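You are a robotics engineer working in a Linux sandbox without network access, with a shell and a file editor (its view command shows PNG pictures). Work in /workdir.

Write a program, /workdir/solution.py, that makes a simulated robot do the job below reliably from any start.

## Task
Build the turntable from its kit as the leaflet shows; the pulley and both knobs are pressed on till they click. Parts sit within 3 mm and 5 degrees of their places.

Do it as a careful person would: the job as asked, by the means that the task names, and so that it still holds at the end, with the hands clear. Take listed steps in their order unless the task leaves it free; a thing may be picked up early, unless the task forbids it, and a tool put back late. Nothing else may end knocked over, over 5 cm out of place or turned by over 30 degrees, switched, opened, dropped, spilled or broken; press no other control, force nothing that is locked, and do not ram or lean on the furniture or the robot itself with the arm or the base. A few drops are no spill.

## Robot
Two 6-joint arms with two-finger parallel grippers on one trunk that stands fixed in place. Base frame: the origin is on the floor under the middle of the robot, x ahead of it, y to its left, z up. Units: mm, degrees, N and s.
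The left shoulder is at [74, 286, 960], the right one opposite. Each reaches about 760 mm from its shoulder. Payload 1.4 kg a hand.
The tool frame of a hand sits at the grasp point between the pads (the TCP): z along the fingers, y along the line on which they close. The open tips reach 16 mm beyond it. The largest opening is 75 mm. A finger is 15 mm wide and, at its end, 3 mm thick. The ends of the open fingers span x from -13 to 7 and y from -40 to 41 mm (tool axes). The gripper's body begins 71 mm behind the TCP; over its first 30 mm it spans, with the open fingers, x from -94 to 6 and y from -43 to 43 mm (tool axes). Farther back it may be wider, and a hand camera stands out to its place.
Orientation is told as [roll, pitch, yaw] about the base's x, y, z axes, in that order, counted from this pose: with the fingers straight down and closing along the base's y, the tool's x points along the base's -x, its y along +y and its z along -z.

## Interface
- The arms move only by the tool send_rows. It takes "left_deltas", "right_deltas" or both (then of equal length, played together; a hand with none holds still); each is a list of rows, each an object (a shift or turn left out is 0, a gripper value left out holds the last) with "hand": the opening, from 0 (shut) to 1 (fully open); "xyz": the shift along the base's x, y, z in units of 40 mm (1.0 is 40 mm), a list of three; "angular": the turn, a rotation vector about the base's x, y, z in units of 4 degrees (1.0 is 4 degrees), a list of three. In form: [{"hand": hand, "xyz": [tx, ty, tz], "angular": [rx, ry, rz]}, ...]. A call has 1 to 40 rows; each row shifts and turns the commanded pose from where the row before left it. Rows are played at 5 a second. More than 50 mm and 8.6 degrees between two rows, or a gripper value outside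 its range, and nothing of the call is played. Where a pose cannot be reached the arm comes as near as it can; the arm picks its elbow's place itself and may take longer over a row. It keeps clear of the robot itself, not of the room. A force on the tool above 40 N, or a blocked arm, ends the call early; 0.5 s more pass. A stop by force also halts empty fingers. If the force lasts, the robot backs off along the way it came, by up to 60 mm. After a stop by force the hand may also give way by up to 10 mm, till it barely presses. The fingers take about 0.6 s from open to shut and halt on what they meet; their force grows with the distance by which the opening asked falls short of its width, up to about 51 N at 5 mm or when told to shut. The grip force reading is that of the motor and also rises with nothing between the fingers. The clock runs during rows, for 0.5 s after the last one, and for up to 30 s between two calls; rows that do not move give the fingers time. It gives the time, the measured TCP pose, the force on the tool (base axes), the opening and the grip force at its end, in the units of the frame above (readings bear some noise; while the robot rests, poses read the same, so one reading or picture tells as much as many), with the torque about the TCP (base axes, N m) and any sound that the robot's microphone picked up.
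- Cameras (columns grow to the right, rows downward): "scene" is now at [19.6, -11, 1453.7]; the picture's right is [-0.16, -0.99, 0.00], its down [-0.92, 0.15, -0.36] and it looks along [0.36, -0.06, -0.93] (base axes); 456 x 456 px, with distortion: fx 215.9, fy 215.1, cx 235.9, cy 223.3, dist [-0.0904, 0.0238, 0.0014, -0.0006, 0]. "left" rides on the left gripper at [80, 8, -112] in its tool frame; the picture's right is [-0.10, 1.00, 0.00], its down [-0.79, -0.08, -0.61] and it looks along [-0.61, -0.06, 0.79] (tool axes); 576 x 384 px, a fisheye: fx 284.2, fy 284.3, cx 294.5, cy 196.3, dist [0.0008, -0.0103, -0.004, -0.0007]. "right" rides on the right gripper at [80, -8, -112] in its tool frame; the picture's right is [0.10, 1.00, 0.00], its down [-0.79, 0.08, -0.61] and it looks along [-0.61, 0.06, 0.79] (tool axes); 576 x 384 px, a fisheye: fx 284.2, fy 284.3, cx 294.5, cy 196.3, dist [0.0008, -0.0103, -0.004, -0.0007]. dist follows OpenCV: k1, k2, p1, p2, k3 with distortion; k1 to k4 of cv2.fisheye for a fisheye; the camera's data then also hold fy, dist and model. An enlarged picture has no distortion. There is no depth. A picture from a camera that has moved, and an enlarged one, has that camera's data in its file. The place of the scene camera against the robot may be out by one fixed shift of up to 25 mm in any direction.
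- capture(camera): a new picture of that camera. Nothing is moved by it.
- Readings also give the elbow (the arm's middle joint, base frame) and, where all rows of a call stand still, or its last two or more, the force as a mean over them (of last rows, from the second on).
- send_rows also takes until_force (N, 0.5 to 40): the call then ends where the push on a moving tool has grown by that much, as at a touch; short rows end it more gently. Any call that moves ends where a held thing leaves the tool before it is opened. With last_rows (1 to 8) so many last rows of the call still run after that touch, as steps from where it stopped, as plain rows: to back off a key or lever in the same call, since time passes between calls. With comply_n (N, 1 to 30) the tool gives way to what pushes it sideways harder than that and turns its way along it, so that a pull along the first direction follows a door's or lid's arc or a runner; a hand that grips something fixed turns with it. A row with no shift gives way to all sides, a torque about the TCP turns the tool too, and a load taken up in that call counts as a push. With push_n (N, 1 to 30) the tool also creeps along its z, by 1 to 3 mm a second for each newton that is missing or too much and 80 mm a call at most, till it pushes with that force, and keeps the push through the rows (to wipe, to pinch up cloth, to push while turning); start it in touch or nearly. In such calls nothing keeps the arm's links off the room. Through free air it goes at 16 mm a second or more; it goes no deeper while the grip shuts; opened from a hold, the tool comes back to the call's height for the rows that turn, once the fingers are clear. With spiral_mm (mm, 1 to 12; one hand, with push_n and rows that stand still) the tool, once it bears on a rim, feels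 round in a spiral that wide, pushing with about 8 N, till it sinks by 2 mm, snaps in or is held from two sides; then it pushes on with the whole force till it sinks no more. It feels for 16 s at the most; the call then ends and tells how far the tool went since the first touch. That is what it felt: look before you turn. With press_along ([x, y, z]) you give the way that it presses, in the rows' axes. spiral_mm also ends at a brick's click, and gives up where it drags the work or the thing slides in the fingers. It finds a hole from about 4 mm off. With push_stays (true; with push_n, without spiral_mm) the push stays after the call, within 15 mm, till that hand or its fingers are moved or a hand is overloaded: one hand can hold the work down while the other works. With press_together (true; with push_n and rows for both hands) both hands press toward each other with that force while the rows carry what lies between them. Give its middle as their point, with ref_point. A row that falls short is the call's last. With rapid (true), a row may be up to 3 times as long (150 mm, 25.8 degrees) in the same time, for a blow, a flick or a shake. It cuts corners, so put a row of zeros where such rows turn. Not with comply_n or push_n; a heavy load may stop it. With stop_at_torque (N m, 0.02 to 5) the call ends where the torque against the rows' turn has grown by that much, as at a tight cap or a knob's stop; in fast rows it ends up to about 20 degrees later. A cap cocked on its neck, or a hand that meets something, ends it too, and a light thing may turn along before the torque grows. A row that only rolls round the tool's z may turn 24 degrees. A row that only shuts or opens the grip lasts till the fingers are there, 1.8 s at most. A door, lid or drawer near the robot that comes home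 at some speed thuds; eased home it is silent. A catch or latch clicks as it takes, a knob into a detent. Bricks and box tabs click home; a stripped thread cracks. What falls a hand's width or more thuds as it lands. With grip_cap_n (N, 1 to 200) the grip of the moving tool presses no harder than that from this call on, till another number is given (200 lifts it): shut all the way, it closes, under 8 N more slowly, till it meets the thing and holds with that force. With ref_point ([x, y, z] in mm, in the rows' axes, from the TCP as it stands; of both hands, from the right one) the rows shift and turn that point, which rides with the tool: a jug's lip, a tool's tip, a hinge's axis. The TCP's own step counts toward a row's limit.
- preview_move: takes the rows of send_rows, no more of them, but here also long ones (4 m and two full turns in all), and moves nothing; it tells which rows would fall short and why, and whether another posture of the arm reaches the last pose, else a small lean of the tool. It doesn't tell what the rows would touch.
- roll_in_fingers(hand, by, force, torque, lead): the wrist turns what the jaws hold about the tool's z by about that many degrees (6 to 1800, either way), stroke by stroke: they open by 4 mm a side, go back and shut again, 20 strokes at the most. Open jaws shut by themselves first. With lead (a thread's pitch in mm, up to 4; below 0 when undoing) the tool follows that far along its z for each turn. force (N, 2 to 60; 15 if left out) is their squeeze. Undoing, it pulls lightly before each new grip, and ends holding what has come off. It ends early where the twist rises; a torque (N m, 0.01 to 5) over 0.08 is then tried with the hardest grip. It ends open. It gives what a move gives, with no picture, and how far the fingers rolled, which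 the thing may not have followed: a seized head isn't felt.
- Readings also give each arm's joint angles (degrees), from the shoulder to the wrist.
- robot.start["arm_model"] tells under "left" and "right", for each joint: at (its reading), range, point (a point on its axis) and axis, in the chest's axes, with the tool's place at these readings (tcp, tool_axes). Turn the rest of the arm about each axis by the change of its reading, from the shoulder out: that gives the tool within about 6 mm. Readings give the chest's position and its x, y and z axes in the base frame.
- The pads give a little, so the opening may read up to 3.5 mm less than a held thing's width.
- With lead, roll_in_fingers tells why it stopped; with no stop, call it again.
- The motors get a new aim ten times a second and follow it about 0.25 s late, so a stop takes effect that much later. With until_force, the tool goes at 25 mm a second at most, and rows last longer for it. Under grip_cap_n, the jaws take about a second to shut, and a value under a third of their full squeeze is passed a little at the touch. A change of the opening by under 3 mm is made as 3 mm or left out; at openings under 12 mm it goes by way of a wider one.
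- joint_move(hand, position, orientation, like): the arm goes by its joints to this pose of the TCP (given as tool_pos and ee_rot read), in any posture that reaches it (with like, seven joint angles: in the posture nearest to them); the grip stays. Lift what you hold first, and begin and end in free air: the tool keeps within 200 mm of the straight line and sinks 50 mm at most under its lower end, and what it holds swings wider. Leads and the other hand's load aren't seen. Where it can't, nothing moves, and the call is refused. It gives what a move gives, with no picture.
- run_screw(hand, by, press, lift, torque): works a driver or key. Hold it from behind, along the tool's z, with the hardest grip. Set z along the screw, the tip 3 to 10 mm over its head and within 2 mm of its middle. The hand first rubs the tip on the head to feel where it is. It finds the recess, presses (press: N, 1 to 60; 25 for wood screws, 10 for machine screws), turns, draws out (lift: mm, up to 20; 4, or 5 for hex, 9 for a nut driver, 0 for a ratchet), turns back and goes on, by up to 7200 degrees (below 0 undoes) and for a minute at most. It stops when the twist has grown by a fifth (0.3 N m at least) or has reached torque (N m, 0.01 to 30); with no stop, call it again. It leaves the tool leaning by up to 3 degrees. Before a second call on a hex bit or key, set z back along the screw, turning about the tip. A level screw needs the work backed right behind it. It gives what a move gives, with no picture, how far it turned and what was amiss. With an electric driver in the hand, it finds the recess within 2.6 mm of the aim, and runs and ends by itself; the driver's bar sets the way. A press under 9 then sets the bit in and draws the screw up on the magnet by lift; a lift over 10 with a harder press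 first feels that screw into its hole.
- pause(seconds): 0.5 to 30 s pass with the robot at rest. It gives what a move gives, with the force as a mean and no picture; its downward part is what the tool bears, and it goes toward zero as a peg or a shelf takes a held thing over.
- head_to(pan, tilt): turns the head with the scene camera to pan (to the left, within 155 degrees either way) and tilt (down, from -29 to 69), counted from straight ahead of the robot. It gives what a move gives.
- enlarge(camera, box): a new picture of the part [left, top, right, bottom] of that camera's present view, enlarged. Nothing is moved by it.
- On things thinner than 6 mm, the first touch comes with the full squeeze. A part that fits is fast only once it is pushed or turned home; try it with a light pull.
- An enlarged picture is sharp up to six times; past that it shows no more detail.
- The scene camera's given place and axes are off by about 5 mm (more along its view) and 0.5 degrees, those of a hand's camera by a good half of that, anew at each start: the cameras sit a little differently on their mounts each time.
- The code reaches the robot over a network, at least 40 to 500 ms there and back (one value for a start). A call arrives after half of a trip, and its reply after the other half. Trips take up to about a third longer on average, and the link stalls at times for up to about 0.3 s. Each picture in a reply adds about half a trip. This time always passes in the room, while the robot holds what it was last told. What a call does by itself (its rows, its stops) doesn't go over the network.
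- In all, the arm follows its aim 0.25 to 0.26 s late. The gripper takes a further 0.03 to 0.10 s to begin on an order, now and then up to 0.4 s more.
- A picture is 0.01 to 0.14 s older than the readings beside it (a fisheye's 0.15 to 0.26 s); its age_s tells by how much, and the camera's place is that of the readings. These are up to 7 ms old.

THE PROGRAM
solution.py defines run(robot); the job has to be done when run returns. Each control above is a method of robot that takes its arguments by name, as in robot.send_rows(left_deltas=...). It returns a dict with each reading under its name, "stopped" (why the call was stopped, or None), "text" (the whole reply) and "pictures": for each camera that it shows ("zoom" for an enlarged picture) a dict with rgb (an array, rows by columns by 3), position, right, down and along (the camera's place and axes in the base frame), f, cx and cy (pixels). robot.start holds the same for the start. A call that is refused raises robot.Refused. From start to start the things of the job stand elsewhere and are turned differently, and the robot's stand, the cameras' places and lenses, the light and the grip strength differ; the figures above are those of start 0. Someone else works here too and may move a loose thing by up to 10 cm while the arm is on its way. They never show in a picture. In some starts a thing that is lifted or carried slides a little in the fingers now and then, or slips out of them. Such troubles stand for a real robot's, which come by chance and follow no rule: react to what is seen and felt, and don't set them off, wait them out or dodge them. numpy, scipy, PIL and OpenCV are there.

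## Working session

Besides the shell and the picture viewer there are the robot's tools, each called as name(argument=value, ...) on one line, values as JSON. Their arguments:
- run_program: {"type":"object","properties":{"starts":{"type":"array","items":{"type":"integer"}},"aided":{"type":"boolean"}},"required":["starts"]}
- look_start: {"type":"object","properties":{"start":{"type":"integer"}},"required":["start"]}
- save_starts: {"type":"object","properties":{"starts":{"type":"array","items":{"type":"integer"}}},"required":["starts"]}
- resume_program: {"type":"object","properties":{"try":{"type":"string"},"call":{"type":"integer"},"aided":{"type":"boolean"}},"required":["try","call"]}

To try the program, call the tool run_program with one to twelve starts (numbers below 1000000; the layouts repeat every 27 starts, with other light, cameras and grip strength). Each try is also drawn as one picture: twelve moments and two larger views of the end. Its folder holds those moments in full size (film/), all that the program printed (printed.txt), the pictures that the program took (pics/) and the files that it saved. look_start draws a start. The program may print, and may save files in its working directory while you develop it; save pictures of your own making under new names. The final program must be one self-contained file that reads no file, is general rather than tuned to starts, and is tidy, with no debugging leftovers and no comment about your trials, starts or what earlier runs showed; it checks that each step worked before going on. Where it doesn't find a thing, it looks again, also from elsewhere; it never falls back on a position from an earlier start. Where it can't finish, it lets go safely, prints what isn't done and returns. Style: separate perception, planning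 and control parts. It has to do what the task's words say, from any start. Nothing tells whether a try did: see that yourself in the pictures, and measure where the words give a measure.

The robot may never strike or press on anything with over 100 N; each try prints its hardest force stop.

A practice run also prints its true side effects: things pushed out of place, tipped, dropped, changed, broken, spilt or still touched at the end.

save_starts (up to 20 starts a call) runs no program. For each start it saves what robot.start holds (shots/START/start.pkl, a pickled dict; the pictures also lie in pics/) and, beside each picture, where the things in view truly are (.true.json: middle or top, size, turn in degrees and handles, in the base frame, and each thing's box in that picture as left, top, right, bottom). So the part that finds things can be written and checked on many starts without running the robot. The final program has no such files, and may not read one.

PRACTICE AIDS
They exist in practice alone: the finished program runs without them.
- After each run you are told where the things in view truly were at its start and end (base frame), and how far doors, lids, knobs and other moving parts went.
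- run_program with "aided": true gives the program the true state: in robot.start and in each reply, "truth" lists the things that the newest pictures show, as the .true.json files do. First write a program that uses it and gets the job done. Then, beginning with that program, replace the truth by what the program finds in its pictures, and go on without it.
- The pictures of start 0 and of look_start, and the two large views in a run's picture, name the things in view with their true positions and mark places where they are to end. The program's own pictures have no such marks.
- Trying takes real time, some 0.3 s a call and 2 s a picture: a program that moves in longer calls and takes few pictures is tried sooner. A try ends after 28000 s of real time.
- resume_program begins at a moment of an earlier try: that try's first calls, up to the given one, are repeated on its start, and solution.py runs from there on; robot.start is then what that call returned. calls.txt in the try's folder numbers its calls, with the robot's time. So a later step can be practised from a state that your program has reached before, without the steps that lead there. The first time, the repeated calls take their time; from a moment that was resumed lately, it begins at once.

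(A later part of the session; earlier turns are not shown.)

```bash
cd /workdir && cp -r src bak/src_017 && wc -l src/* && cat src/j_control.py
```

```text
   107 src/a_geometry.py
   140 src/b_camera.py
   196 src/c_shapes.py
   127 src/d_kit.py
   181 src/e_fit.py
   200 src/f_arm.py
   319 src/g_find.py
   305 src/h_eyes.py
   352 src/i_plan.py
   134 src/j_control.py
   234 src/k_hand.py
   177 src/l_job.py
     4 src/z_run.py
  2476 total


# ============================================================================
# Control: the link to the robot, and one arm
# ============================================================================

ROW_SHIFT, ROW_TURN = 40.0, 4.0
STILL = {"xyz": [0.0] * 3, "angular": [0.0] * 3}


class Setback(Exception):
    """A step didn't work out; it may be tried again after a new look."""


class Slip(Setback):
    """The held part has left the fingers."""


class Link:
    """The robot's controls. It listens for clicks, and makes a setback of a refusal."""

    def __init__(self, robot):
        self.robot, self.start, self.clicked = robot, robot.start, False

    def __getattr__(self, control):
        def call(**arguments):
            try:
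                reply = getattr(self.robot, control)(**arguments)
            except self.robot.Refused as refusal:
                raise Setback(f"{control} was refused: {refusal}") from None
            self.clicked |= any(sound in str(reply.get("heard")) for sound in ("snap", "click"))
            return reply
        return call


class Arm:
    """Moves one hand to poses in the world, and keeps track of what it holds."""

    def __init__(self, robot, side):
        self.robot, self.side = robot, side
        self.model = ArmModel(np.add(robot.start["chest position"], ARM_ROOTS[side]))
        self.part = self.width = None
        self.held = self.gripped = None     # the part's pose in the hand: now, and when it was gripped
        self._note(robot.start)
        self.aim = self.read        # the reading at which the arm would come to rest in free air

    @property
    def posture(self):
        return self.model.kinematics.posture(self.read)

    @property
    def hand(self):
        return self.model.hand_at(self.posture)

    def has_slid(self, held):
        """Whether the part now sits in the fingers otherwise than that."""
        return norm(apply(self.held @ inverse(held), PINCH) - PINCH) > 3 or angle_of(self.held @ inverse(held)) > 4

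    def follow(self, path, gap=None, touching=False):
        """Go through hand poses as far as they are within reach; the fingers narrow before, or widen after."""
        rows, last, postures = [], self.aim, self.model.posture_for(np.array(path))[0]
        reached = np.linalg.norm((self.model.hand_at(postures) - path)[:, :3, 3], axis=1) < 5
        for aim in self.model.kinematics.tool(postures)[np.logical_and.accumulate(reached)]:
            shift, spin = (aim - last)[:3, 3], np.degrees(turn_vector(aim[:3, :3] @ last[:3, :3].T))
            count = int(max(norm(shift) / 48, norm(spin) / 8.4)) + 1
            rows += [{"xyz": (shift / ROW_SHIFT / count).tolist(), "angular": (spin / ROW_TURN / count).tolist()}] * count
            last = aim
        if gap is not None and abs(gap - self.gap) > 3:
            rows.insert(0 if gap < self.gap else len(rows), {**STILL, "hand": float(gap / FULL_GAP)})
        if self._play(rows + [STILL]) and not touching:
            self.aim = between(self.aim, self.read, 0.4 if norm((self.aim - self.read)[:3, 3]) < 8 else 0.9)
        if self.stopped and not touching:
            raise Setback(f"the {self.side} hand ran into something")

    def go(self, goal, pace=30.0, stir=0.0, **options):
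        """Go straight to a pose, and there once round a level circle with the radius of the stir."""
        start = self.model.hand_at(self.model.kinematics.posture(self.aim))
        circle = [shifted(goal, stir * turn(Z, angle)[:, 0]) for angle in range(0, 361, 45) if stir]
        self.follow(straight(start, goal, pace)[:-1] + circle + [goal], **options)

    def rise_to(self, height):
        """Go straight up at first, and then as the arm's reach allows."""
        start = self.hand
        clear = shifted(start, 20 * Z)
        if self.model.posture_for(clear)[1] <= 0:
            clear = raised(self.model, start, 20)
        top = raised(self.model, clear, max(height - clear[2, 3], 5))
        self.follow(straight(start, clear, 10) + straight(clear, top, 20))

    def ease_off(self):
        self.go(self.hand, 6, touching=True)

    def grip(self, part, grip, width):
        self._play([{**STILL, "hand": 0.0}, STILL, STILL])
        if not width - 4.5 < self.gap < width + 2.5:
            self.let_go(max(self.gap, width) + LEAST_OPENING)
            raise Setback(f"the fingers didn't close on the {part.name}")
        held = inverse(self.hand) @ part.pose
        self.held = self.gripped = shifted(held, -apply(held @ grip, PINCH)[1] * Y)
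        self.part, self.width = part, width

    def let_go(self, gap):
        self.part = None
        self._play([{**STILL, "hand": float(min(gap / FULL_GAP, 1))}, STILL, STILL])

    def _play(self, rows):
        """Send rows and keep track of the aim; returns whether all of them were played."""
        for first in range(0, len(rows), 40):
            some, force = rows[first:first + 40], self.force
            reply = self.robot.send_rows(**{f"{self.side}_deltas": some})
            self._note(reply)
            short = re.search(r"out of reach.*?row (\d+)", reply["text"])
            for row in some[:int(short[1])] if short else some:
                motion = np.concatenate([ROW_SHIFT * np.array(row["xyz"]), ROW_TURN * np.array(row["angular"])])
                self.aim = twist(motion, self.aim[:3, 3]) @ self.aim
            self.model.travel(sum(40 * norm(row["xyz"]) + 12 * norm(row["angular"]) for row in some), norm(self.force - force))
            if self.stopped:
                self._note({**self.robot.pause(seconds=1), "stopped": self.stopped})
                self.aim = self.read
            if self.part and self.gap < 2.5:
                name, self.part = self.part.name, None
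                raise Slip(f"the {name} slipped out of the fingers")
            if self.stopped or short:
                return False
        return True

    def _note(self, reply):
        turned = Rotation.from_euler("xyz", reply[f"{self.side}_ee_rot"], degrees=True).as_matrix()
        self.read = pose(turned @ FINGERS_DOWN, reply[f"{self.side}_tool_pos"])
        self.gap = float(reply[f"{self.side}_finger_gap"])
        self.force = np.array(reply[f"{self.side}_wrist_force"], float)
        self.stopped = reply.get("stopped")
        if self.part:
            self.part.pose = self.hand @ self.held
```

```bash
cd /workdir && cat src/k_hand.py
```

```text
# ============================================================================
# Control: what a hand can do
# ============================================================================

OFF_AXIS = 4.0      # a part that is seen this far off the axis of its seat isn't on it


class Hand:
    """An arm with its camera."""

    PARKED = np.array([55.0, 5, 96, 79, 0, 55])

    def __init__(self, robot, side, bench):
        self.robot, self.bench, self.arm = robot, bench, Arm(robot, side)
        self.camera = HandCamera(robot, self.arm, bench)
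        self.model = self.arm.model
        self.outward = np.sign(ARM_ROOTS[side][1])
        self.calibrated = False
        self.taken_from = None

    def travel(self, goal, gap=None):
        """Go to a pose. Where room gets short on the way down, stop and see where the hand truly is."""
        arm = self.arm
        load = apply(arm.held, arm.part.shape.hull) if arm.part else np.zeros((0, 3))
        finder = Pathfinder(self.model, min(arm.gap, gap or FULL_GAP), load, self.bench.obstacles(arm.part))
        path = finder.across(arm.hand, goal)
        for daring in range(2, 12):
            stop = finder.next_stop(arm.hand, path[-1], goal, daring)
            arm.follow(path + straight(path[-1], stop, 20), gap if stop is goal or not gap else finder.gap)
            if stop is goal:
                break
            path = [stop]
            self.locate()
        if norm((arm.hand - goal)[:3, 3]) > 15:
            raise Setback(f"the {arm.side} hand didn't get where it was to go")

    def locate(self):
        """See where the hand truly is. Where that fails, the arm has to be tied to the board anew."""
        if self.camera.locate() < LOCATED and self.calibrated:
            self.calibrated = False
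            raise Setback(f"the {self.arm.side} camera has lost the board")

    def park(self):
        """Take the arm aside, out of the scene camera's view and the other arm's way."""
        goal = self.model.hand_at(self.PARKED * (self.outward, 1, 1, 1, 1, self.outward))
        if norm((self.arm.hand - goal)[:3, 3]) < 20:
            return
        if self.bench.trunk:
            self.travel(goal)
        else:
            self.arm.follow(swing(self.model, self.arm.hand, goal))

    def withdraw(self):
        """Get the hand clear of whatever it is at."""
        arm = self.arm
        if not arm.part and arm.gap < 10:
            arm.let_go(arm.gap + 14)
        bottom = arm.part.bottom if arm.part else arm.hand[2, 3] - 17
        if bottom < ABOVE_PARTS:
            arm.rise_to(arm.hand[2, 3] + min(ABOVE_PARTS - bottom, 55))

    def calibrate(self):
        """Learn the camera's and the arm's errors from high over the board."""
        for bearing in (-20, 0, -35):
            self.model.forget()
            scores = []
            for doubt, lean, roll, reach in ((4, 14, 0, 430), (1, 22, 50, 440), (0, 18, -50, 400)):
                heading = turn(Z, self.outward * (bearing + roll / 4))
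                rotation = heading @ turn(Y, -lean) @ turn(Z, -self.outward * roll) @ FINGERS_DOWN
                self.travel(pose(rotation, (*(self.model.root + reach * heading[:, 0])[:2], 170)), FULL_GAP)
                if doubt:
                    self.camera.calibrate(doubt)
                scores.append(self.camera.locate(12000))
            self.calibrated = min(scores) > 0.33
            if self.calibrated:
                return
        raise Setback(f"the {self.arm.side} camera can't make out the board")

    def approach(self, part, leg):
        """Go over a part and look at it closely; returns whether it is there."""
        goal = part.pose @ leg.grip
        self.travel(raised(self.model, goal, max(35, part.top + 30 - goal[2, 3])), self._opening(part, leg))
        self.locate()
        return self.camera.inspect(part)

    def pick(self, part, leg):
        arm = self.arm
        self.travel(shifted(part.pose @ leg.grip, HOVER * Z), self._opening(part, leg))
        for step in range(6):
            self.locate()
            if not self.camera.track(part):
                raise Setback(f"the {part.name} is no longer where it was")
            if step == 5 or norm((part.pose @ leg.grip - arm.hand)[:3, 3]) < 1.1 + 0.15 * step:
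                break
            arm.go(part.pose @ leg.grip, 6)
        arm.grip(part, leg.grip, leg.width)
        self.taken_from = part.pose
        arm.go(shifted(arm.hand, LIFT * Z), 8)
        self._check_load()

    def carry(self, where):
        self.travel(where @ inverse(self.arm.held))
        self._look_at_load()

    def set_down(self, where):
        """Lower the held part onto the board and let go of it; returns whether it is then seen there."""
        arm, part = self.arm, self.arm.part
        arm.go(shifted(where, 3 * Z) @ inverse(arm.held), 5)
        self._look_at_load()
        for excess in (1.5, 3.5):
            if self._lower(where, where[2, 3] - excess) < where[2, 3] + 0.8:
                break
        self.release(part)
        self.locate()
        part.seen_from = self.camera.wide.eye
        return self.camera.inspect(part)

    def release(self, part):
        arm = self.arm
        arm.ease_off()
        arm.let_go(opening_for(arm.hand, arm.width, self.bench.obstacles(part), 16))
        arm.rise_to(part.top + 26)

    def insert(self, seat, where, beyond):
        """Try to bring the held part into its seat, turned as given; where that fails, it is lifted off again.

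        It is aimed that far beyond where the camera sees the seat.
        """
        arm, part = self.arm, self.arm.part
        self.robot.clicked = False
        home = self.camera.find_seat(seat)
        if home is None:
            raise Setback("the plinth is no longer where it was")
        away = unit((home[:3, 3] - self.camera.wide.eye) * (1, 1, 0))
        home = shifted(home @ inverse(self.bench.place_of(seat)) @ where, beyond * away)
        above = shifted(home, (seat.entry - seat.home + 2.5) * Z)
        if self._line_up(above) and self._engage(seat, home) and self._slide_home(seat, home):
            return True
        arm.ease_off()
        arm.go(shifted(arm.hand, max(seat.entry + 8 - part.bottom, 5) * Z), 5, touching=True)
        return False

    def check_fit(self, part, where, leeway):
        """Whether a part that was let go is seen to sit as given; None if that can't be told."""
        scores = []
        for _ in range(2):
            part.pose = where
            self.locate()
            score, found = self.camera.measure_fitted(part)
            if score > 0.5:
                part.pose, miss = found.pose, (found.pose - where)[:3, 3]
                return norm(miss[:2]) < 5 and miss[2] < leeway and angle_of(part.pose @ inverse(where)) < 4.5
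            scores.append(score)
            self.arm.rise_to(self.arm.hand[2, 3] + 35)
        return None if max(scores) > 0.25 else False

    def _opening(self, part, leg):
        return opening_for(part.pose @ leg.grip, leg.width, self.bench.obstacles(part), 28)

    def _look_at_load(self):
        self.locate()
        return self.camera.measure_held()

    def _check_load(self):
        if not (self._look_at_load() or self._look_at_load()):
            raise Setback(f"the {self.arm.part.name} can't be made out in the fingers")

    def _line_up(self, where):
        """Bring the held part to a pose; returns whether it got near that without shifting in the fingers."""
        arm, held = self.arm, self.arm.held
        for step in range(4):
            arm.go(where @ inverse(arm.held), 5)
            self._check_load()
            miss, turned = norm(self._miss(where)), angle_of(arm.part.pose @ inverse(where))
            if arm.has_slid(held) or (miss < 0.8 + 0.2 * step and turned < 1):
                break
        return miss < 3 and turned < 3 and not arm.has_slid(held)

    def _miss(self, where):
        return (self.arm.part.pose - where)[:3, 3] * (1, 1, 0)

    def _lower(self, where, height, stir=0.0, look=True):
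        """Aim the held part at a pose, but with its foot at the height; returns the height that it gets to."""
        arm = self.arm
        arm.go(shifted(where, (height - where[2, 3]) * Z) @ inverse(arm.held), 3, stir, touching=True)
        if look:
            self._look_at_load()
        return arm.part.pose[2, 3]

    def _engage(self, seat, home):
        """Get the part onto its pin or into its hole. Where it meets the rim, it is slid along that."""
        arm, offset = self.arm, np.zeros(3)
        host_is_firm = seat.host != "tone arm"
        for stir in (0, 0, 0, 1.5, 2, 2.5) if host_is_firm else (0, 0):
            held, aim = arm.held, min(arm.part.pose[2, 3], seat.entry) - 5.5
            height = self._lower(shifted(home, offset), aim, stir)
            if height < seat.entry - (4 if height < aim + 3.2 else 6):
                return norm(self._miss(home)) < OFF_AXIS
            if norm(self._miss(home)) > 6 or norm((arm.held - held)[:3, 3]) > 2:
                break
            offset -= host_is_firm * self._miss(home)
        return False

    def _slide_home(self, seat, home):
        """Lower the part till it stops, and press it on from there; returns whether it is home."""
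        arm, part = self.arm, self.arm.part
        shy = shifted(home, 2 * unit((home - self.bench.fitted[seat.passes].pose)[:3, 3] * (1, 1, 0))) if seat.passes else home
        heights = np.linspace(part.pose[2, 3], seat.home - 4.5, int((part.pose[2, 3] - seat.home) / 9) + 3)
        for aim in heights[1:]:
            if self._lower(shy, aim, look=False) > aim + 4 or self.robot.clicked:
                break
        for force in (4, 8, 12, 15, None):
            self._look_at_load()
            rest = part.pose[2, 3] - seat.home
            if self.robot.clicked or norm(self._miss(home)) > 1.5 * OFF_AXIS or angle_of(part.pose @ inverse(home)) > 4.5:
                break
            if rest < (5 if seat.clicks else 0.8 + 0.09 * (force or 20)):
                return not seat.clicks or self._click(home)
            if force:
                self._press(shifted(shy, max(rest - 5, 0) * Z), force, 1.5)
        return self.robot.clicked

    def _press(self, where, force, stir=0.0):
        self.arm.go(self.model.pushing(where @ inverse(self.arm.held), where[:3, 3], force), 5, stir, touching=True)

    def _click(self, home):
        """Press harder and harder till the part clicks."""
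        for force in range(6, 40, 4):
            if self.robot.clicked or self.arm.stopped or self.arm.force[2] > 34:
                break
            self._press(home, force)
        return self.robot.clicked
```

```bash
cd /workdir && cat src/l_job.py src/z_run.py
```

```text
# ============================================================================
# The job
# ============================================================================

class Builder:
    """Builds the turntable step by step, as the leaflet shows."""

    TRIES = 14          # for each part, counting stops on the way
    SEARCH_RADIUS = 85

    def __init__(self, robot):
        self.robot, self.bench = Link(robot), Bench()
        self.scene = SceneCamera(self.robot, self.bench)
        self.hands = {side: Hand(self.robot, side, self.bench) for side in ARM_ROOTS}
        self.router = None
        self.failed = []        # the legs that didn't work for the part in hand

    def build(self):
        """Fit the parts in their order, as far as that works, and get the hands clear."""
        for seat in BUILD_ORDER:
            if not self.fit(seat):
                break
            print(f"{seat.label}: fitted")
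        for _ in range(3):
            try:
                self.clear_hands()
                break
            except Setback as setback:
                print(setback)
        left = [seat.label for seat in BUILD_ORDER if seat.label not in self.bench.fitted]
        print("Not done: " + ", ".join(left) if left else "The turntable is built.")

    def fit(self, seat):
        in_doubt, spots = False, self.spots()
        self.bench.refuted, self.failed = [], []
        for _ in range(self.TRIES):
            try:
                if in_doubt or not self.loose(seat):
                    self.take_stock()
                    in_doubt = False
                if not (self.loose(seat) or self.search(seat, spots)):
                    print(f"{seat.label}: can't be found")
                    break
                if self.deliver(seat, *self.take(seat)):
                    return True
            except Setback as setback:
                print(f"{seat.label}: {setback}")
                in_doubt = True
        return False

    def loose(self, seat):
        return [part for part in self.bench.loose if part.name == seat.kind]

    def use(self, side):
        """That hand, with the other one out of its way."""
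        for other in set(self.hands) - {side}:
            self.hands[other].park()
        return self.hands[side]

    def clear_hands(self):
        """Put down what is held, and take both arms aside."""
        for side, hand in self.hands.items():
            if self.bench.trunk:
                hand.withdraw()
            if hand.arm.part:
                where = self.router.next_place(side, hand.arm.held, hand.arm.width, to_seat=False)[0]
                where = hand.taken_from if where is None else where
                hand.carry(shifted(where, HOVER * Z))
                hand.set_down(where)
            hand.park()

    def take_stock(self):
        """Look over the whole table; where needed, also tie the arms to what is seen."""
        self.clear_hands()
        if not any(self.scene.survey(pan) for pan in (0, 12, -12)):
            raise Setback("the plinth can't be found")
        if not self.bench.trunk:
            self.bench.trunk = Thing(TRUNK, self.scene.base @ pose(None, self.robot.start["chest position"]), "trunk")
        adrift = {side: hand for side, hand in self.hands.items() if not hand.calibrated}
        for hand in adrift.values():
            hand.model.base = self.scene.base
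        for side, hand in adrift.items():
            self.use(side).calibrate()
            self.bench.trunk.pose[:2, 3] += (hand.model.root - apply(self.bench.trunk.pose, ARM_ROOTS[side]))[:2] / 2

    def spots(self):
        """Places to look at: twice over the table, the second time with an open mind."""
        for _ in range(2):
            yield from spots_to_search(self.bench, self.scene.eye, self.SEARCH_RADIUS)
            self.bench.refuted = []

    def search(self, seat, spots):
        """Look at one spot after the other with the hands' cameras; returns whether a part for the seat turned up."""
        for spot in chain([part.middle * (1, 1, 0) for part in self.bench.lost if part.name == seat.kind], spots):
            ways = {side: lookout(hand.model, hand.camera.mount, spot, self.bench.obstacles())
                    for side, hand in self.hands.items()}
            side = min(ways, key=lambda name: ways[name][0])
            if np.isfinite(ways[side][0]):
                hand = self.use(side)
                hand.travel(ways[side][1])
                hand.camera.locate(4000)
                hand.camera.search(spot, self.SEARCH_RADIUS)
            if self.loose(seat):
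                return True
        return False

    def take(self, seat):
        """Pick up the part that is easiest to bring to the seat; returns the hand that holds it, and its leg."""
        models = {side: hand.model for side, hand in self.hands.items()}
        routers = {part: Router(seat.kind, self.bench.place_of(seat), seat.entry - seat.home + HOVER, models,
                                self.bench.obstacles(part), self.failed) for part in self.loose(seat)}

        def plan(choices, inertia):
            hands = {side: each.arm.hand for side, each in self.hands.items()}
            ways = [(choice, routers[choice].first_leg(choice, hands, inertia)) for choice in choices]
            choice, way = min(ways, key=lambda entry: entry[1].cost)
            if np.isinf(way.cost):
                self.bench.refute(choice)
                raise Setback(f"the {choice.name} can't be gripped where it seems to be")
            choice.pose = way.part
            return choice, way

        part, leg = plan(routers, 0.6)
        self.router = routers[part]
        for inertia in (1.5, 5, 15):
            hand = self.use(leg.side)
            if not hand.approach(part, leg):
                self.bench.refute(part)
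                raise Setback(f"the {part.name} isn't where it was seen")
            leg = plan([part], inertia)[1]
            if hand.arm.side == leg.side and angle_of(leg.part @ leg.grip @ inverse(hand.arm.hand)) < 25:
                break
        hand = self.use(leg.side)
        try:
            hand.pick(part, leg)
        except Setback:
            self.failed.append(leg)
            raise
        return hand, leg

    def deliver(self, seat, hand, leg):
        """Take the held part to its seat or to a stop on the way; returns whether it is fitted."""
        arm, part = hand.arm, hand.arm.part
        for beyond in (0, 0, 2.5, -2.5, 0):
            held = arm.held
            where, at_seat = self.router.next_place(arm.side, held, arm.width)
            where = hand.taken_from if where is None else where
            hand.carry(shifted(where, (HOVER + at_seat * (seat.entry - seat.home)) * Z))
            if arm.has_slid(held):
                continue
            if not at_seat:
                if not hand.set_down(where):
                    raise Setback(f"the {part.name} isn't where it was set down")
                return False
            try:
                if hand.insert(seat, where, beyond):
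                    return self.accept(seat, hand, part, where)
            except Slip as slip:
                print(f"{seat.label}: {slip}")
                return self.accept(seat, hand, part, where)
        self.failed.append(leg)
        raise Setback(f"the {seat.label} doesn't go home")

    def accept(self, seat, hand, part, where):
        """Let go of a part at its seat and look at it; returns whether it is fitted."""
        brought_home = hand.arm.part is part
        hand.release(part)
        sits = hand.check_fit(part, where, 5 if brought_home else 2.5)
        if not (self.robot.clicked if seat.clicks else brought_home if sits is None else sits):
            print(f"{seat.label}: doesn't sit right")
            return False
        part.pose = where
        self.bench.loose.remove(part)
        self.bench.fitted[seat.label] = part
        return True


def run(robot):
    Builder(robot).build()
```

```bash
cd /workdir && cat src/i_plan.py
```

```text
# ============================================================================
# Planning: grips, routes and paths
# ============================================================================

# Where the pads may sit on a part: its width there, the place, the span of the gripped faces, the heights of the
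# pads, the bearings of the hand, and a cost. The tone arm's hub turns in the fingers unless taken by its flats.
Hold = namedtuple("Hold", "width place span heights bearings cost", defaults=[[0], 0])
HOLDS = {
    "bearing": [Hold(32, (0, 0), (18, 30), (24, 27, 28.5, 30))],
    "motor": [Hold(32, (0, 0), (0, 30), (16, 24, 27, 28.5, 30))],
    "spindle": [Hold(7, (0, 0), (25, 64), (36, 44, 52, 58))],
    "pulley": [Hold(16, (0, 0), (0, 17), (9, 11, 13))],
    "knob": [Hold(24, (0, 0), (0, 16), (9, 11, 13))],
    "idler": [Hold(32, (0, 0), (0, 11), (6, 9, 10, 11.5))],
    "platter": [Hold(12, (x, 0), (0, 14), (10, 12), (0, 180), 0.04 * x) for x in (28, 38, 50)],
    "mat": [Hold(38, (0, 0), (3, 15), (12.5, 14, 15))],
    "rest": [Hold(14, (0, 0), (18, 56), (38, 50)), Hold(22, (0, 0), (18, 68), (38, 50, 60), [90])],
    "pillar": [Hold(28, (0, 0), (18, 52), (23, 31, 39, 47)), Hold(16, (0, 0), (0, 16), [10])],
    "tone arm": [Hold(24, (0, 0), (0, 18), (10, 12.5, 17), (68, 112, 248, 292)),
                 Hold(24, (0, 0), (0, 18), (12.5, 17), (52, 90, 128, 232, 270, 308), 6),
                 Hold(9, (0, -42), (0, 18), (9.5, 11.5), (90, 270), 3)],
    "weight": [Hold(30, (0, 0), (8, 26), (18, 20, 22)), Hold(48, (0, 0), (0, 8), [5])],
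    "ring": [Hold(26, (0, 0), (0, 14), (8, 10, 12))],
}
PINCH = np.array([0.0, 0.0, 9.5])       # the middle of the pads, in the hand's frame
LEAST_OPENING = 10.0                    # beyond a part's width
RIGHTS_ITSELF = {"knob": 30, "ring": 30, "idler": 30, "weight": 30, "pulley": 20, "motor": 18, "bearing": 10}
STOP_COST = 6.0
LIFT = 25.0
HOVER = 12.0
STRAY, CLEARANCE = 0.35, 18.0           # how far a hand may get off its path: as a share of its way, and at most
ABOVE_PARTS = 105.0                     # the height at which an empty hand passes over any loose part

Grips = namedtuple("Grips", "poses widths costs")
Leg = namedtuple("Leg", "cost side part grip width")


@cache
def grips_for(kind):
    """Poses of the hand in a part's frame. Thin parts that lie are taken with the very tips."""
    pitches = list(range(-70, 76, 5))
    if SHAPES[kind].radius < 60 and kind not in TWO_SIDED:
        pitches += [sign * pitch for sign in (1, -1) for pitch in (*range(80, 180, 10), 125, 135, 145)]
    grips = []
    for width, place, (low, high), heights, bearings, penalty in HOLDS[kind]:
        for height, bearing, pitch in product(heights, bearings, pitches):
            rotation = turn(Z, bearing) @ turn(Y, -pitch) @ FINGERS_DOWN
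            for inset in (0, 3) if width <= 16 and kind not in SYMMETRY and 30 <= abs(pitch) <= 150 else (0,):
                point = np.array([*place, height if abs(pitch) <= 90 else low + high - height], float)
                point -= inset * np.sign(pitch) * turn(Z, bearing)[:, 0]
                cost = penalty + 0.3 * max(0, height + 6 - high) + 0.02 * height + 0.3 * inset
                grips.append((pose(rotation, point - rotation @ PINCH), width, cost))
    return Grips(*(np.array(column, float) for column in zip(*grips)))


@cache
def equal_turns(step):
    return np.array([pose(turn(Z, yaw)) for yaw in range(0, 360, step)])


def hand_balls(hands, gaps):
    local = HAND_BALLS + np.multiply.outer(np.multiply.outer(gaps, HAND_SIDES / 2), Y)
    return local @ np.swapaxes(hands[..., :3, :3], -1, -2) + hands[..., None, :3, 3]


def distances(centres, reach, obstacles):
    """For each solid of the obstacles, the balls that come within their reach of it, and how near."""
    rows, balls = (index.ravel() for index in np.indices(centres.shape[:2]))
    centres = centres.reshape(-1, 3)
    for thing in obstacles:
        skin, near = apply(thing.pose, thing.shape.skin), np.arange(len(centres))
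        for axis in (2, 1, 0):
            low, high = skin[:, axis].min(), skin[:, axis].max()
            near = near[np.abs(centres[near, axis] - (low + high) / 2) < (high - low) / 2 + reach[balls[near]]]
        local = apply(inverse(thing.pose), centres[near])
        for solid in thing.shape.solids if len(near) else ():
            yield rows[near], balls[near], solid.distance(local)


def crowding(hands, gaps, obstacles, strict=1.0):
    """The cost of hand poses for coming near things; the farther from the tips, the more room is wanted."""
    margins = 1.4 + 0.04 * np.linalg.norm(HAND_BALLS - (0, 0, 15), axis=1)
    total = np.zeros(len(hands))
    for rows, balls, distance in distances(hand_balls(hands, gaps), HAND_RADII + 4 * margins, obstacles):
        room = np.full(len(hands), np.inf)
        np.minimum.at(room, rows, (distance - HAND_RADII[balls]) / margins[balls])
        cost = 8 * np.exp(-1.8 * np.abs(room)) + 60 * np.maximum(0.9 * strict - room, 0)
        total += np.where(room > 0.3 * strict, cost, np.inf)
    return total


def straining(model, hands, stroke, strict=1.0):
    """The cost of hand poses, and of rising from them, for coming near the end of the arm's reach."""
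    posture, spare = model.posture_for(hands)
    spare = np.minimum(spare, model.posture_for(shifted(hands, stroke * Z))[1])
    cost = 8 * np.exp(-np.abs(spare) / 2.8) + 8 * np.maximum(4 * strict - spare, 0) + (posture[..., 5] / 180) ** 2
    return np.where(spare > 1.5 * strict, cost, np.inf)


def opening_for(hand, width, obstacles, most):
    """The widest opening for which there is room."""
    gaps = np.linspace(min(width + most, FULL_GAP), width + 7, 8)
    costs = np.minimum(crowding(np.array([hand] * len(gaps)), gaps, obstacles, 0), 99)
    return gaps[np.argmax(costs <= min(costs[-1], 50) + 0.25)] if costs[-1] < 99 else gaps[-1]


class Router:
    """Plans how a part gets to its seat: by which hand and grip, and by way of which stops on the board.

    Tables of costs run over places of the part, hands, grips and the turns that leave the part the same.
    """

    def __init__(self, kind, goal, stroke, models, obstacles, failed=()):
        self.kind, self.stroke, self.models, self.obstacles, self.failed = kind, stroke, models, obstacles, failed
        self.shape, self.grips = SHAPES[kind], grips_for(kind)
        self.turns = equal_turns(SYMMETRY.get(kind, 10))
        self.goals = goal @ equal_turns(15)[:6 if kind == "platter" else 1]
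        self.goal_costs = np.minimum(np.arange(len(self.goals)), 1) * 4.0
        self.stops = []         # batches of places, their turns, and the cost of going on from each
        self.breadth = 0
        self.onward = self._cheapest(self._table(self.goals, self.turns, self.grips, stroke), self.goal_costs)

    def first_leg(self, part, hands, inertia):
        """How to pick the part up where it is; the inertia is the cost of turning a hand from how it is now."""
        places = np.array([part.pose] + [upended(part).pose] * (self.kind in TWO_SIDED))
        table = self._table(places, self.turns, self.grips, LIFT)
        grips = self.turns[None] @ self.grips.poses[:, None]
        for k, side in enumerate(self.models):
            change = np.abs(places[:, None, None] @ grips - hands[side])[..., :3, :3].max((-1, -2))
            table[:, k] += inertia * np.minimum(1, 3 * change) ** 2
        while self._worth_more_stops((table + self.onward[..., None]).min()) and np.isfinite(table.min()):
            self._add_stops()
        totals = table + self.onward[..., None]
        place, side, grip, step = np.unravel_index(totals.argmin(), totals.shape)
        return Leg(totals.min(), list(self.models)[side], places[place], grips[grip, step], self.grips.widths[grip])

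    def next_place(self, side, held, width, to_seat=True):
        """Where to take a part that is held so: its pose there, or None, and whether that is its seat."""
        grip = Grips(inverse(held)[None], np.array([width]), np.zeros(1))
        while True:
            best = (np.inf, None, False)
            for places, turns, onward in [(self.goals, self.turns, self.goal_costs - 4)] * to_seat + self.stops:
                if self.kind not in SYMMETRY:
                    turns = turns @ pose(turn(Z, 90 - np.degrees(np.arctan2(held[1, 1], held[1, 0]))))
                seat = places is self.goals
                table = self._table(places, turns, grip, self.stroke if seat else LIFT, 0.4)
                totals = table[:, list(self.models).index(side), 0] + onward[:, None]
                if totals.min(initial=np.inf) < best[0]:
                    place, step = np.unravel_index(totals.argmin(), totals.shape)
                    best = (totals.min(), places[place] @ turns[step], seat)
            if not self._worth_more_stops(best[0]):
                return best[1:]
            self._add_stops()

    def _worth_more_stops(self, cost):
        return cost > 10 + 12 * self.breadth and self.breadth < 2

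    def _table(self, places, turns, grips, stroke, strict=1.0):
        hands = places[:, None, None] @ turns[None, None] @ grips.poses[None, :, None]
        shape = hands.shape[:3]
        hands, grip = hands.reshape(-1, 4, 4), np.indices(shape)[1].ravel()
        costs = np.full((len(self.models), len(hands)), np.inf)
        level = np.flatnonzero((hands[:, 2, 2] < -0.2) & (np.abs(hands[:, 2, 1]) < 0.65))
        for some in np.array_split(level, 1 + len(level) // 4000):
            costs[:, some] = [straining(model, hands[some], stroke, strict) for model in self.models.values()]
            some = some[np.isfinite(costs[:, some]).any(0)]
            lean = np.degrees(np.arccos(np.minimum(-hands[some, 2, 2], 1)))
            widths = grips.widths[grip[some]]
            room = np.maximum(crowding(hands[some], widths + LEAST_OPENING, self.obstacles, strict),
                              crowding(hands[some], widths, [t for t in self.obstacles if t is not TABLE], strict))
            costs[:, some] += room + (lean / 35) ** 2 + grips.costs[grip[some]] / 2
        if grips is self.grips:
            costs += self._grip_costs[:, grip] / 2
        return costs.reshape(-1, *shape).swapaxes(0, 1)

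    @cached_property
    def _grip_costs(self):
        """For each hand, the cost of coming near the part itself, and of gripping it in a way that has failed."""
        room = crowding(self.grips.poses, self.grips.widths + LEAST_OPENING, [Thing(self.shape, np.eye(4))])
        costs = np.array([room] * len(self.models))
        for leg in self.failed:
            unlike = np.linalg.norm(self.grips.poses[:, 2, :3] - leg.grip[2, :3], axis=1)
            costs[list(self.models).index(leg.side)] += 1 + 3 * np.exp(-(unlike / 0.3) ** 2)
        return costs

    @staticmethod
    def _cheapest(table, onward):
        return (table.min(-1) + onward[:, None, None]).min(0, initial=np.inf)

    def _add_stops(self):
        """Also think of setting the part down on the way: upright at first, then leaning or lying too."""
        self.breadth += 1
        spots = lattice(25 - BOARD_HALF, BOARD_HALF - 25, 41.2).reshape(-1, 3)
        batches = []
        for rotation, turns, penalty, falls_upright in self._attitudes():
            places = shifted(np.array([resting(self.shape, rotation)] * len(spots)), spots)
            if not falls_upright:
                free = self._free(places)
            table = self._table(places[free], turns, self.grips, LIFT).min(-1, keepdims=True)
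            batches.append((places[free], turns, penalty, table, batches[0][3] if falls_upright else table))
        for _ in range(4):
            self.stops = [(places, turns, STOP_COST + penalty + (leaving[..., 0] + self.onward).min((1, 2)))
                          for places, turns, penalty, _, leaving in batches]
            for batch, stop in zip(batches, self.stops):
                self.onward = np.minimum(self.onward, self._cheapest(batch[3], stop[2]))

    def _attitudes(self):
        """Ways to set the part down: its rotation, equal turns, a penalty, and whether it then falls upright."""
        if self.kind in SYMMETRY:
            yaws = range(0, SYMMETRY[self.kind], 30)
            ways = [(turn(Z, yaw), self.turns, 0, False) for yaw in yaws]
        else:
            ways = [(np.eye(3), equal_turns(20), 3 * (self.kind == "spindle"), False)]
        if self.breadth > 1 and self.shape.radius < 60:
            headings = [turn(Z, yaw) for yaw in range(0, 360, 30)]
            leans = [share * RIGHTS_ITSELF[self.kind] for share in (0.5, 1) if self.kind in RIGHTS_ITSELF]
            ways += [(heading @ turn(Y, lean), equal_turns(180), 1 + k, True)
                     for k, lean in enumerate(leans) for heading in headings]
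            if self.kind != "idler":
                lying = turn(Y, LYING_TILT.get(self.kind, 90))
                ways += [(heading @ lying, equal_turns(180), 2, False) for heading in headings]
        return ways

    def _free(self, places):
        """Which places leave room round the part, well within the board."""
        skin = self.shape.skin[::2] @ places[0, :3, :3].T + places[:, None, :3, 3]
        free = (np.abs(skin[..., :2]) < BOARD_HALF - 6).all((1, 2))
        others = [thing for thing in self.obstacles if thing is not TABLE]
        for rows, _, distance in distances(skin, np.full(skin.shape[1], 14), others):
            free[rows[distance < 14]] = False
        return free


def eased(count):
    return (1 - np.cos(np.pi * np.arange(1, count + 1) / count)) / 2


def straight(start, goal, pace=30.0):
    """Hand poses along a straight line, one for each row."""
    rows = max(norm((goal - start)[:3, 3]) / pace, angle_of(goal @ inverse(start)) / 7)
    return [between(start, goal, share) for share in eased(int(1.6 * rows) + 1)]


def swing(model, start, goal, pace=40.0):
    """Hand poses along which the joints turn evenly."""
    a, b = (model.posture_for(hand)[0] for hand in (start, goal))
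    probe = model.hand_at(np.linspace(a, b, 11))
    rows = 10 * max(max(norm((q - p)[:3, 3]) / pace, angle_of(q @ inverse(p)) / 7.5) for p, q in zip(probe, probe[1:]))
    return list(model.hand_at(a + np.outer(eased(int(1.6 * rows) + 1), b - a)))


def raised(model, hand, rise):
    """The hand's pose that much higher, and drawn in as far as the arm's reach demands."""
    out = unit((hand[:3, 3] - model.root) * (1, 1, 0))
    shifts = np.outer(sorted(range(-200, 100, 4), key=abs), out) + rise * Z
    spare = model.posture_for(shifted(np.array([hand] * len(shifts)), shifts))[1]
    return shifted(hand, shifts[np.argmax(np.minimum(spare, np.clip(model.posture_for(hand)[1], 2, 4) - 0.01))])


class Pathfinder:
    """Plans ways that keep a hand, open so wide, and the points of its load clear of the obstacles."""

    def __init__(self, model, gap, load, obstacles):
        self.model, self.gap, self.load, self.obstacles = model, gap, load, obstacles
        self.radii = np.concatenate([HAND_RADII, np.zeros(len(load))])

    def across(self, start, goal):
        """The hand's poses on the lowest way up and across to a pose from which it can go down to the goal."""
        model = self.model
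        far = norm((goal - start)[:2, 3]) > 50
        lowest = max(start[2, 3], goal[2, 3], ABOVE_PARTS if far and not len(self.load) else 0)
        best = (np.inf, None)
        for tucked, rise in product((False, True), range(0, 211, 15)):
            marks = [raised(model, hand, lowest + rise - hand[2, 3]) for hand in (start, goal)]
            if tucked:
                marks[1:1] = [drawn_in(model, hand) for hand in marks]
            path = straight(start, marks[0])
            for a, b in zip(marks, marks[1:]):
                path += swing(model, a, b)
            hands = model.hand_at(model.posture_for(np.array([start] + path + straight(marks[-1], goal)))[0])
            lack = self._lack(hands, len(path))
            if lack < 0.7 * best[0]:
                best = (lack, list(hands[1:len(path) + 1]))
                Pathfinder.lack = self.lacks.max(); Pathfinder.info = (tucked, rise, self.centres[np.unravel_index(self.lacks.argmax(), self.lacks.shape)])  # DEV
            if lack < 1:
                break
        return best[1]

    def next_stop(self, hand, top, goal, daring):
        """How far a hand that is now at a pose may go from the top toward the goal without a new look."""
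        hands = np.array([between(top, goal, share) for share in np.linspace(0, 1, 30)])
        way = np.linalg.norm((hands - hand)[:, :3, 3], axis=1) + 2 * angle_of(goal @ inverse(hand))
        tight = np.flatnonzero(self._room(self._centres(hands)).min(1) + daring < np.minimum(STRAY * way, CLEARANCE))
        return hands[max(tight[0] - 1, 0)] if len(tight) else goal

    def _lack(self, hands, top):
        """How badly a path lacks room. Little is needed right over its start, and from its top on over its end."""
        centres = np.repeat(self._centres(hands), 2, 0)
        centres = (centres[1:] + centres[:-1]) / 2
        aside, short = (np.linalg.norm((centres - centres[k])[..., :2], axis=-1) for k in (0, -1))
        aside[2 * top + 1:] = np.minimum(aside, short)[2 * top + 1:]
        lacks = (np.minimum(0.5 * aside - 1, CLEARANCE) - self._room(centres)) * (aside > 1)
        self.lacks, self.centres = lacks, centres  # DEV
        return (lacks.max(1, initial=0) ** 3).sum()

    def _centres(self, hands):
        return np.concatenate([hand_balls(hands, self.gap), [apply(hand, self.load) for hand in hands]], 1)

    def _room(self, centres):
        room = np.full(centres.shape[:2], CLEARANCE)
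        for rows, balls, distance in distances(centres, self.radii + CLEARANCE, self.obstacles):
            room[rows, balls] = np.minimum(room[rows, balls], distance - self.radii[balls])
        return room


def drawn_in(model, hand):
    """An easy pose with the fingers down, at the bearing and the height of the given one."""
    bearing = turn(Z, model.posture_for(hand)[0][0])
    return pose(bearing @ FINGERS_DOWN, (*(model.root + 380 * bearing[:, 0])[:2], hand[2, 3]))


def spots_to_search(bench, eye, radius):
    """The middles of patches that cover the table, first those that are hidden from the eye or in doubt."""
    spots = lattice(*TABLE_AREA, 12, 6).reshape(-1, 3)
    spots[bench.plinth.distance(spots + 20 * Z) < 0, 2] += DECK_Z
    things = [thing for thing in bench.things()[1:] if thing is not bench.leaflet]
    clear = np.min([thing.distance(spots + 3 * Z) for thing in things], 0) > 7
    spots = spots[clear & ~bench.leaflet.hides(eye, spots, 0)]
    weights = 0.02 + np.any([thing.hides(eye, spots, 3) for thing in things], 0)
    for thing in bench.refuted:
        weights += np.linalg.norm(spots - thing.middle, axis=1) < 25
    near = np.linalg.norm((spots[:, None] - spots[::3])[..., :2], axis=-1) < radius
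    while (weights @ near).max() > 0.6:
        patch = near[:, (weights @ near).argmax()]
        yield (spots[patch & (weights > 0)].min(0) + spots[patch & (weights > 0)].max(0)) / 2
        weights[patch] = 0


def lookout(model, mount, spot, obstacles):
    """The cost and the pose of a hand high up whose camera looks steeply down on a spot, past the fingers."""
    low, high = JOINT_LIMITS.T * (0.6, 0.9, 1, 0.9, 0.4, 0.9) + np.outer((18, -10), np.arange(6) == 2)
    hands = model.hand_at(np.random.default_rng(0).uniform(low, high, (150000, 6)))
    hands = hands[(np.abs(hands[:, 2, 3] - 190) < 50) & (hands[:, 2, 2] < -0.6)]
    cameras = hands @ mount
    sights = spot - cameras[:, :3, 3]
    aimed = (unit(sights) * (cameras[:, :3, :3] @ turn(X, 20)[:, 2])).sum(1)
    costs = 400 * (1 - aimed) + 12 * unit(sights)[:, 2] + np.abs(np.linalg.norm(sights, axis=1) - 330) / 40
    best = np.argsort(costs)[:300]
    costs = costs[best] + 5 * crowding(hands[best], np.full(len(best), FULL_GAP), obstacles, 3)
    return costs.min(), hands[best[costs.argmin()]]
```

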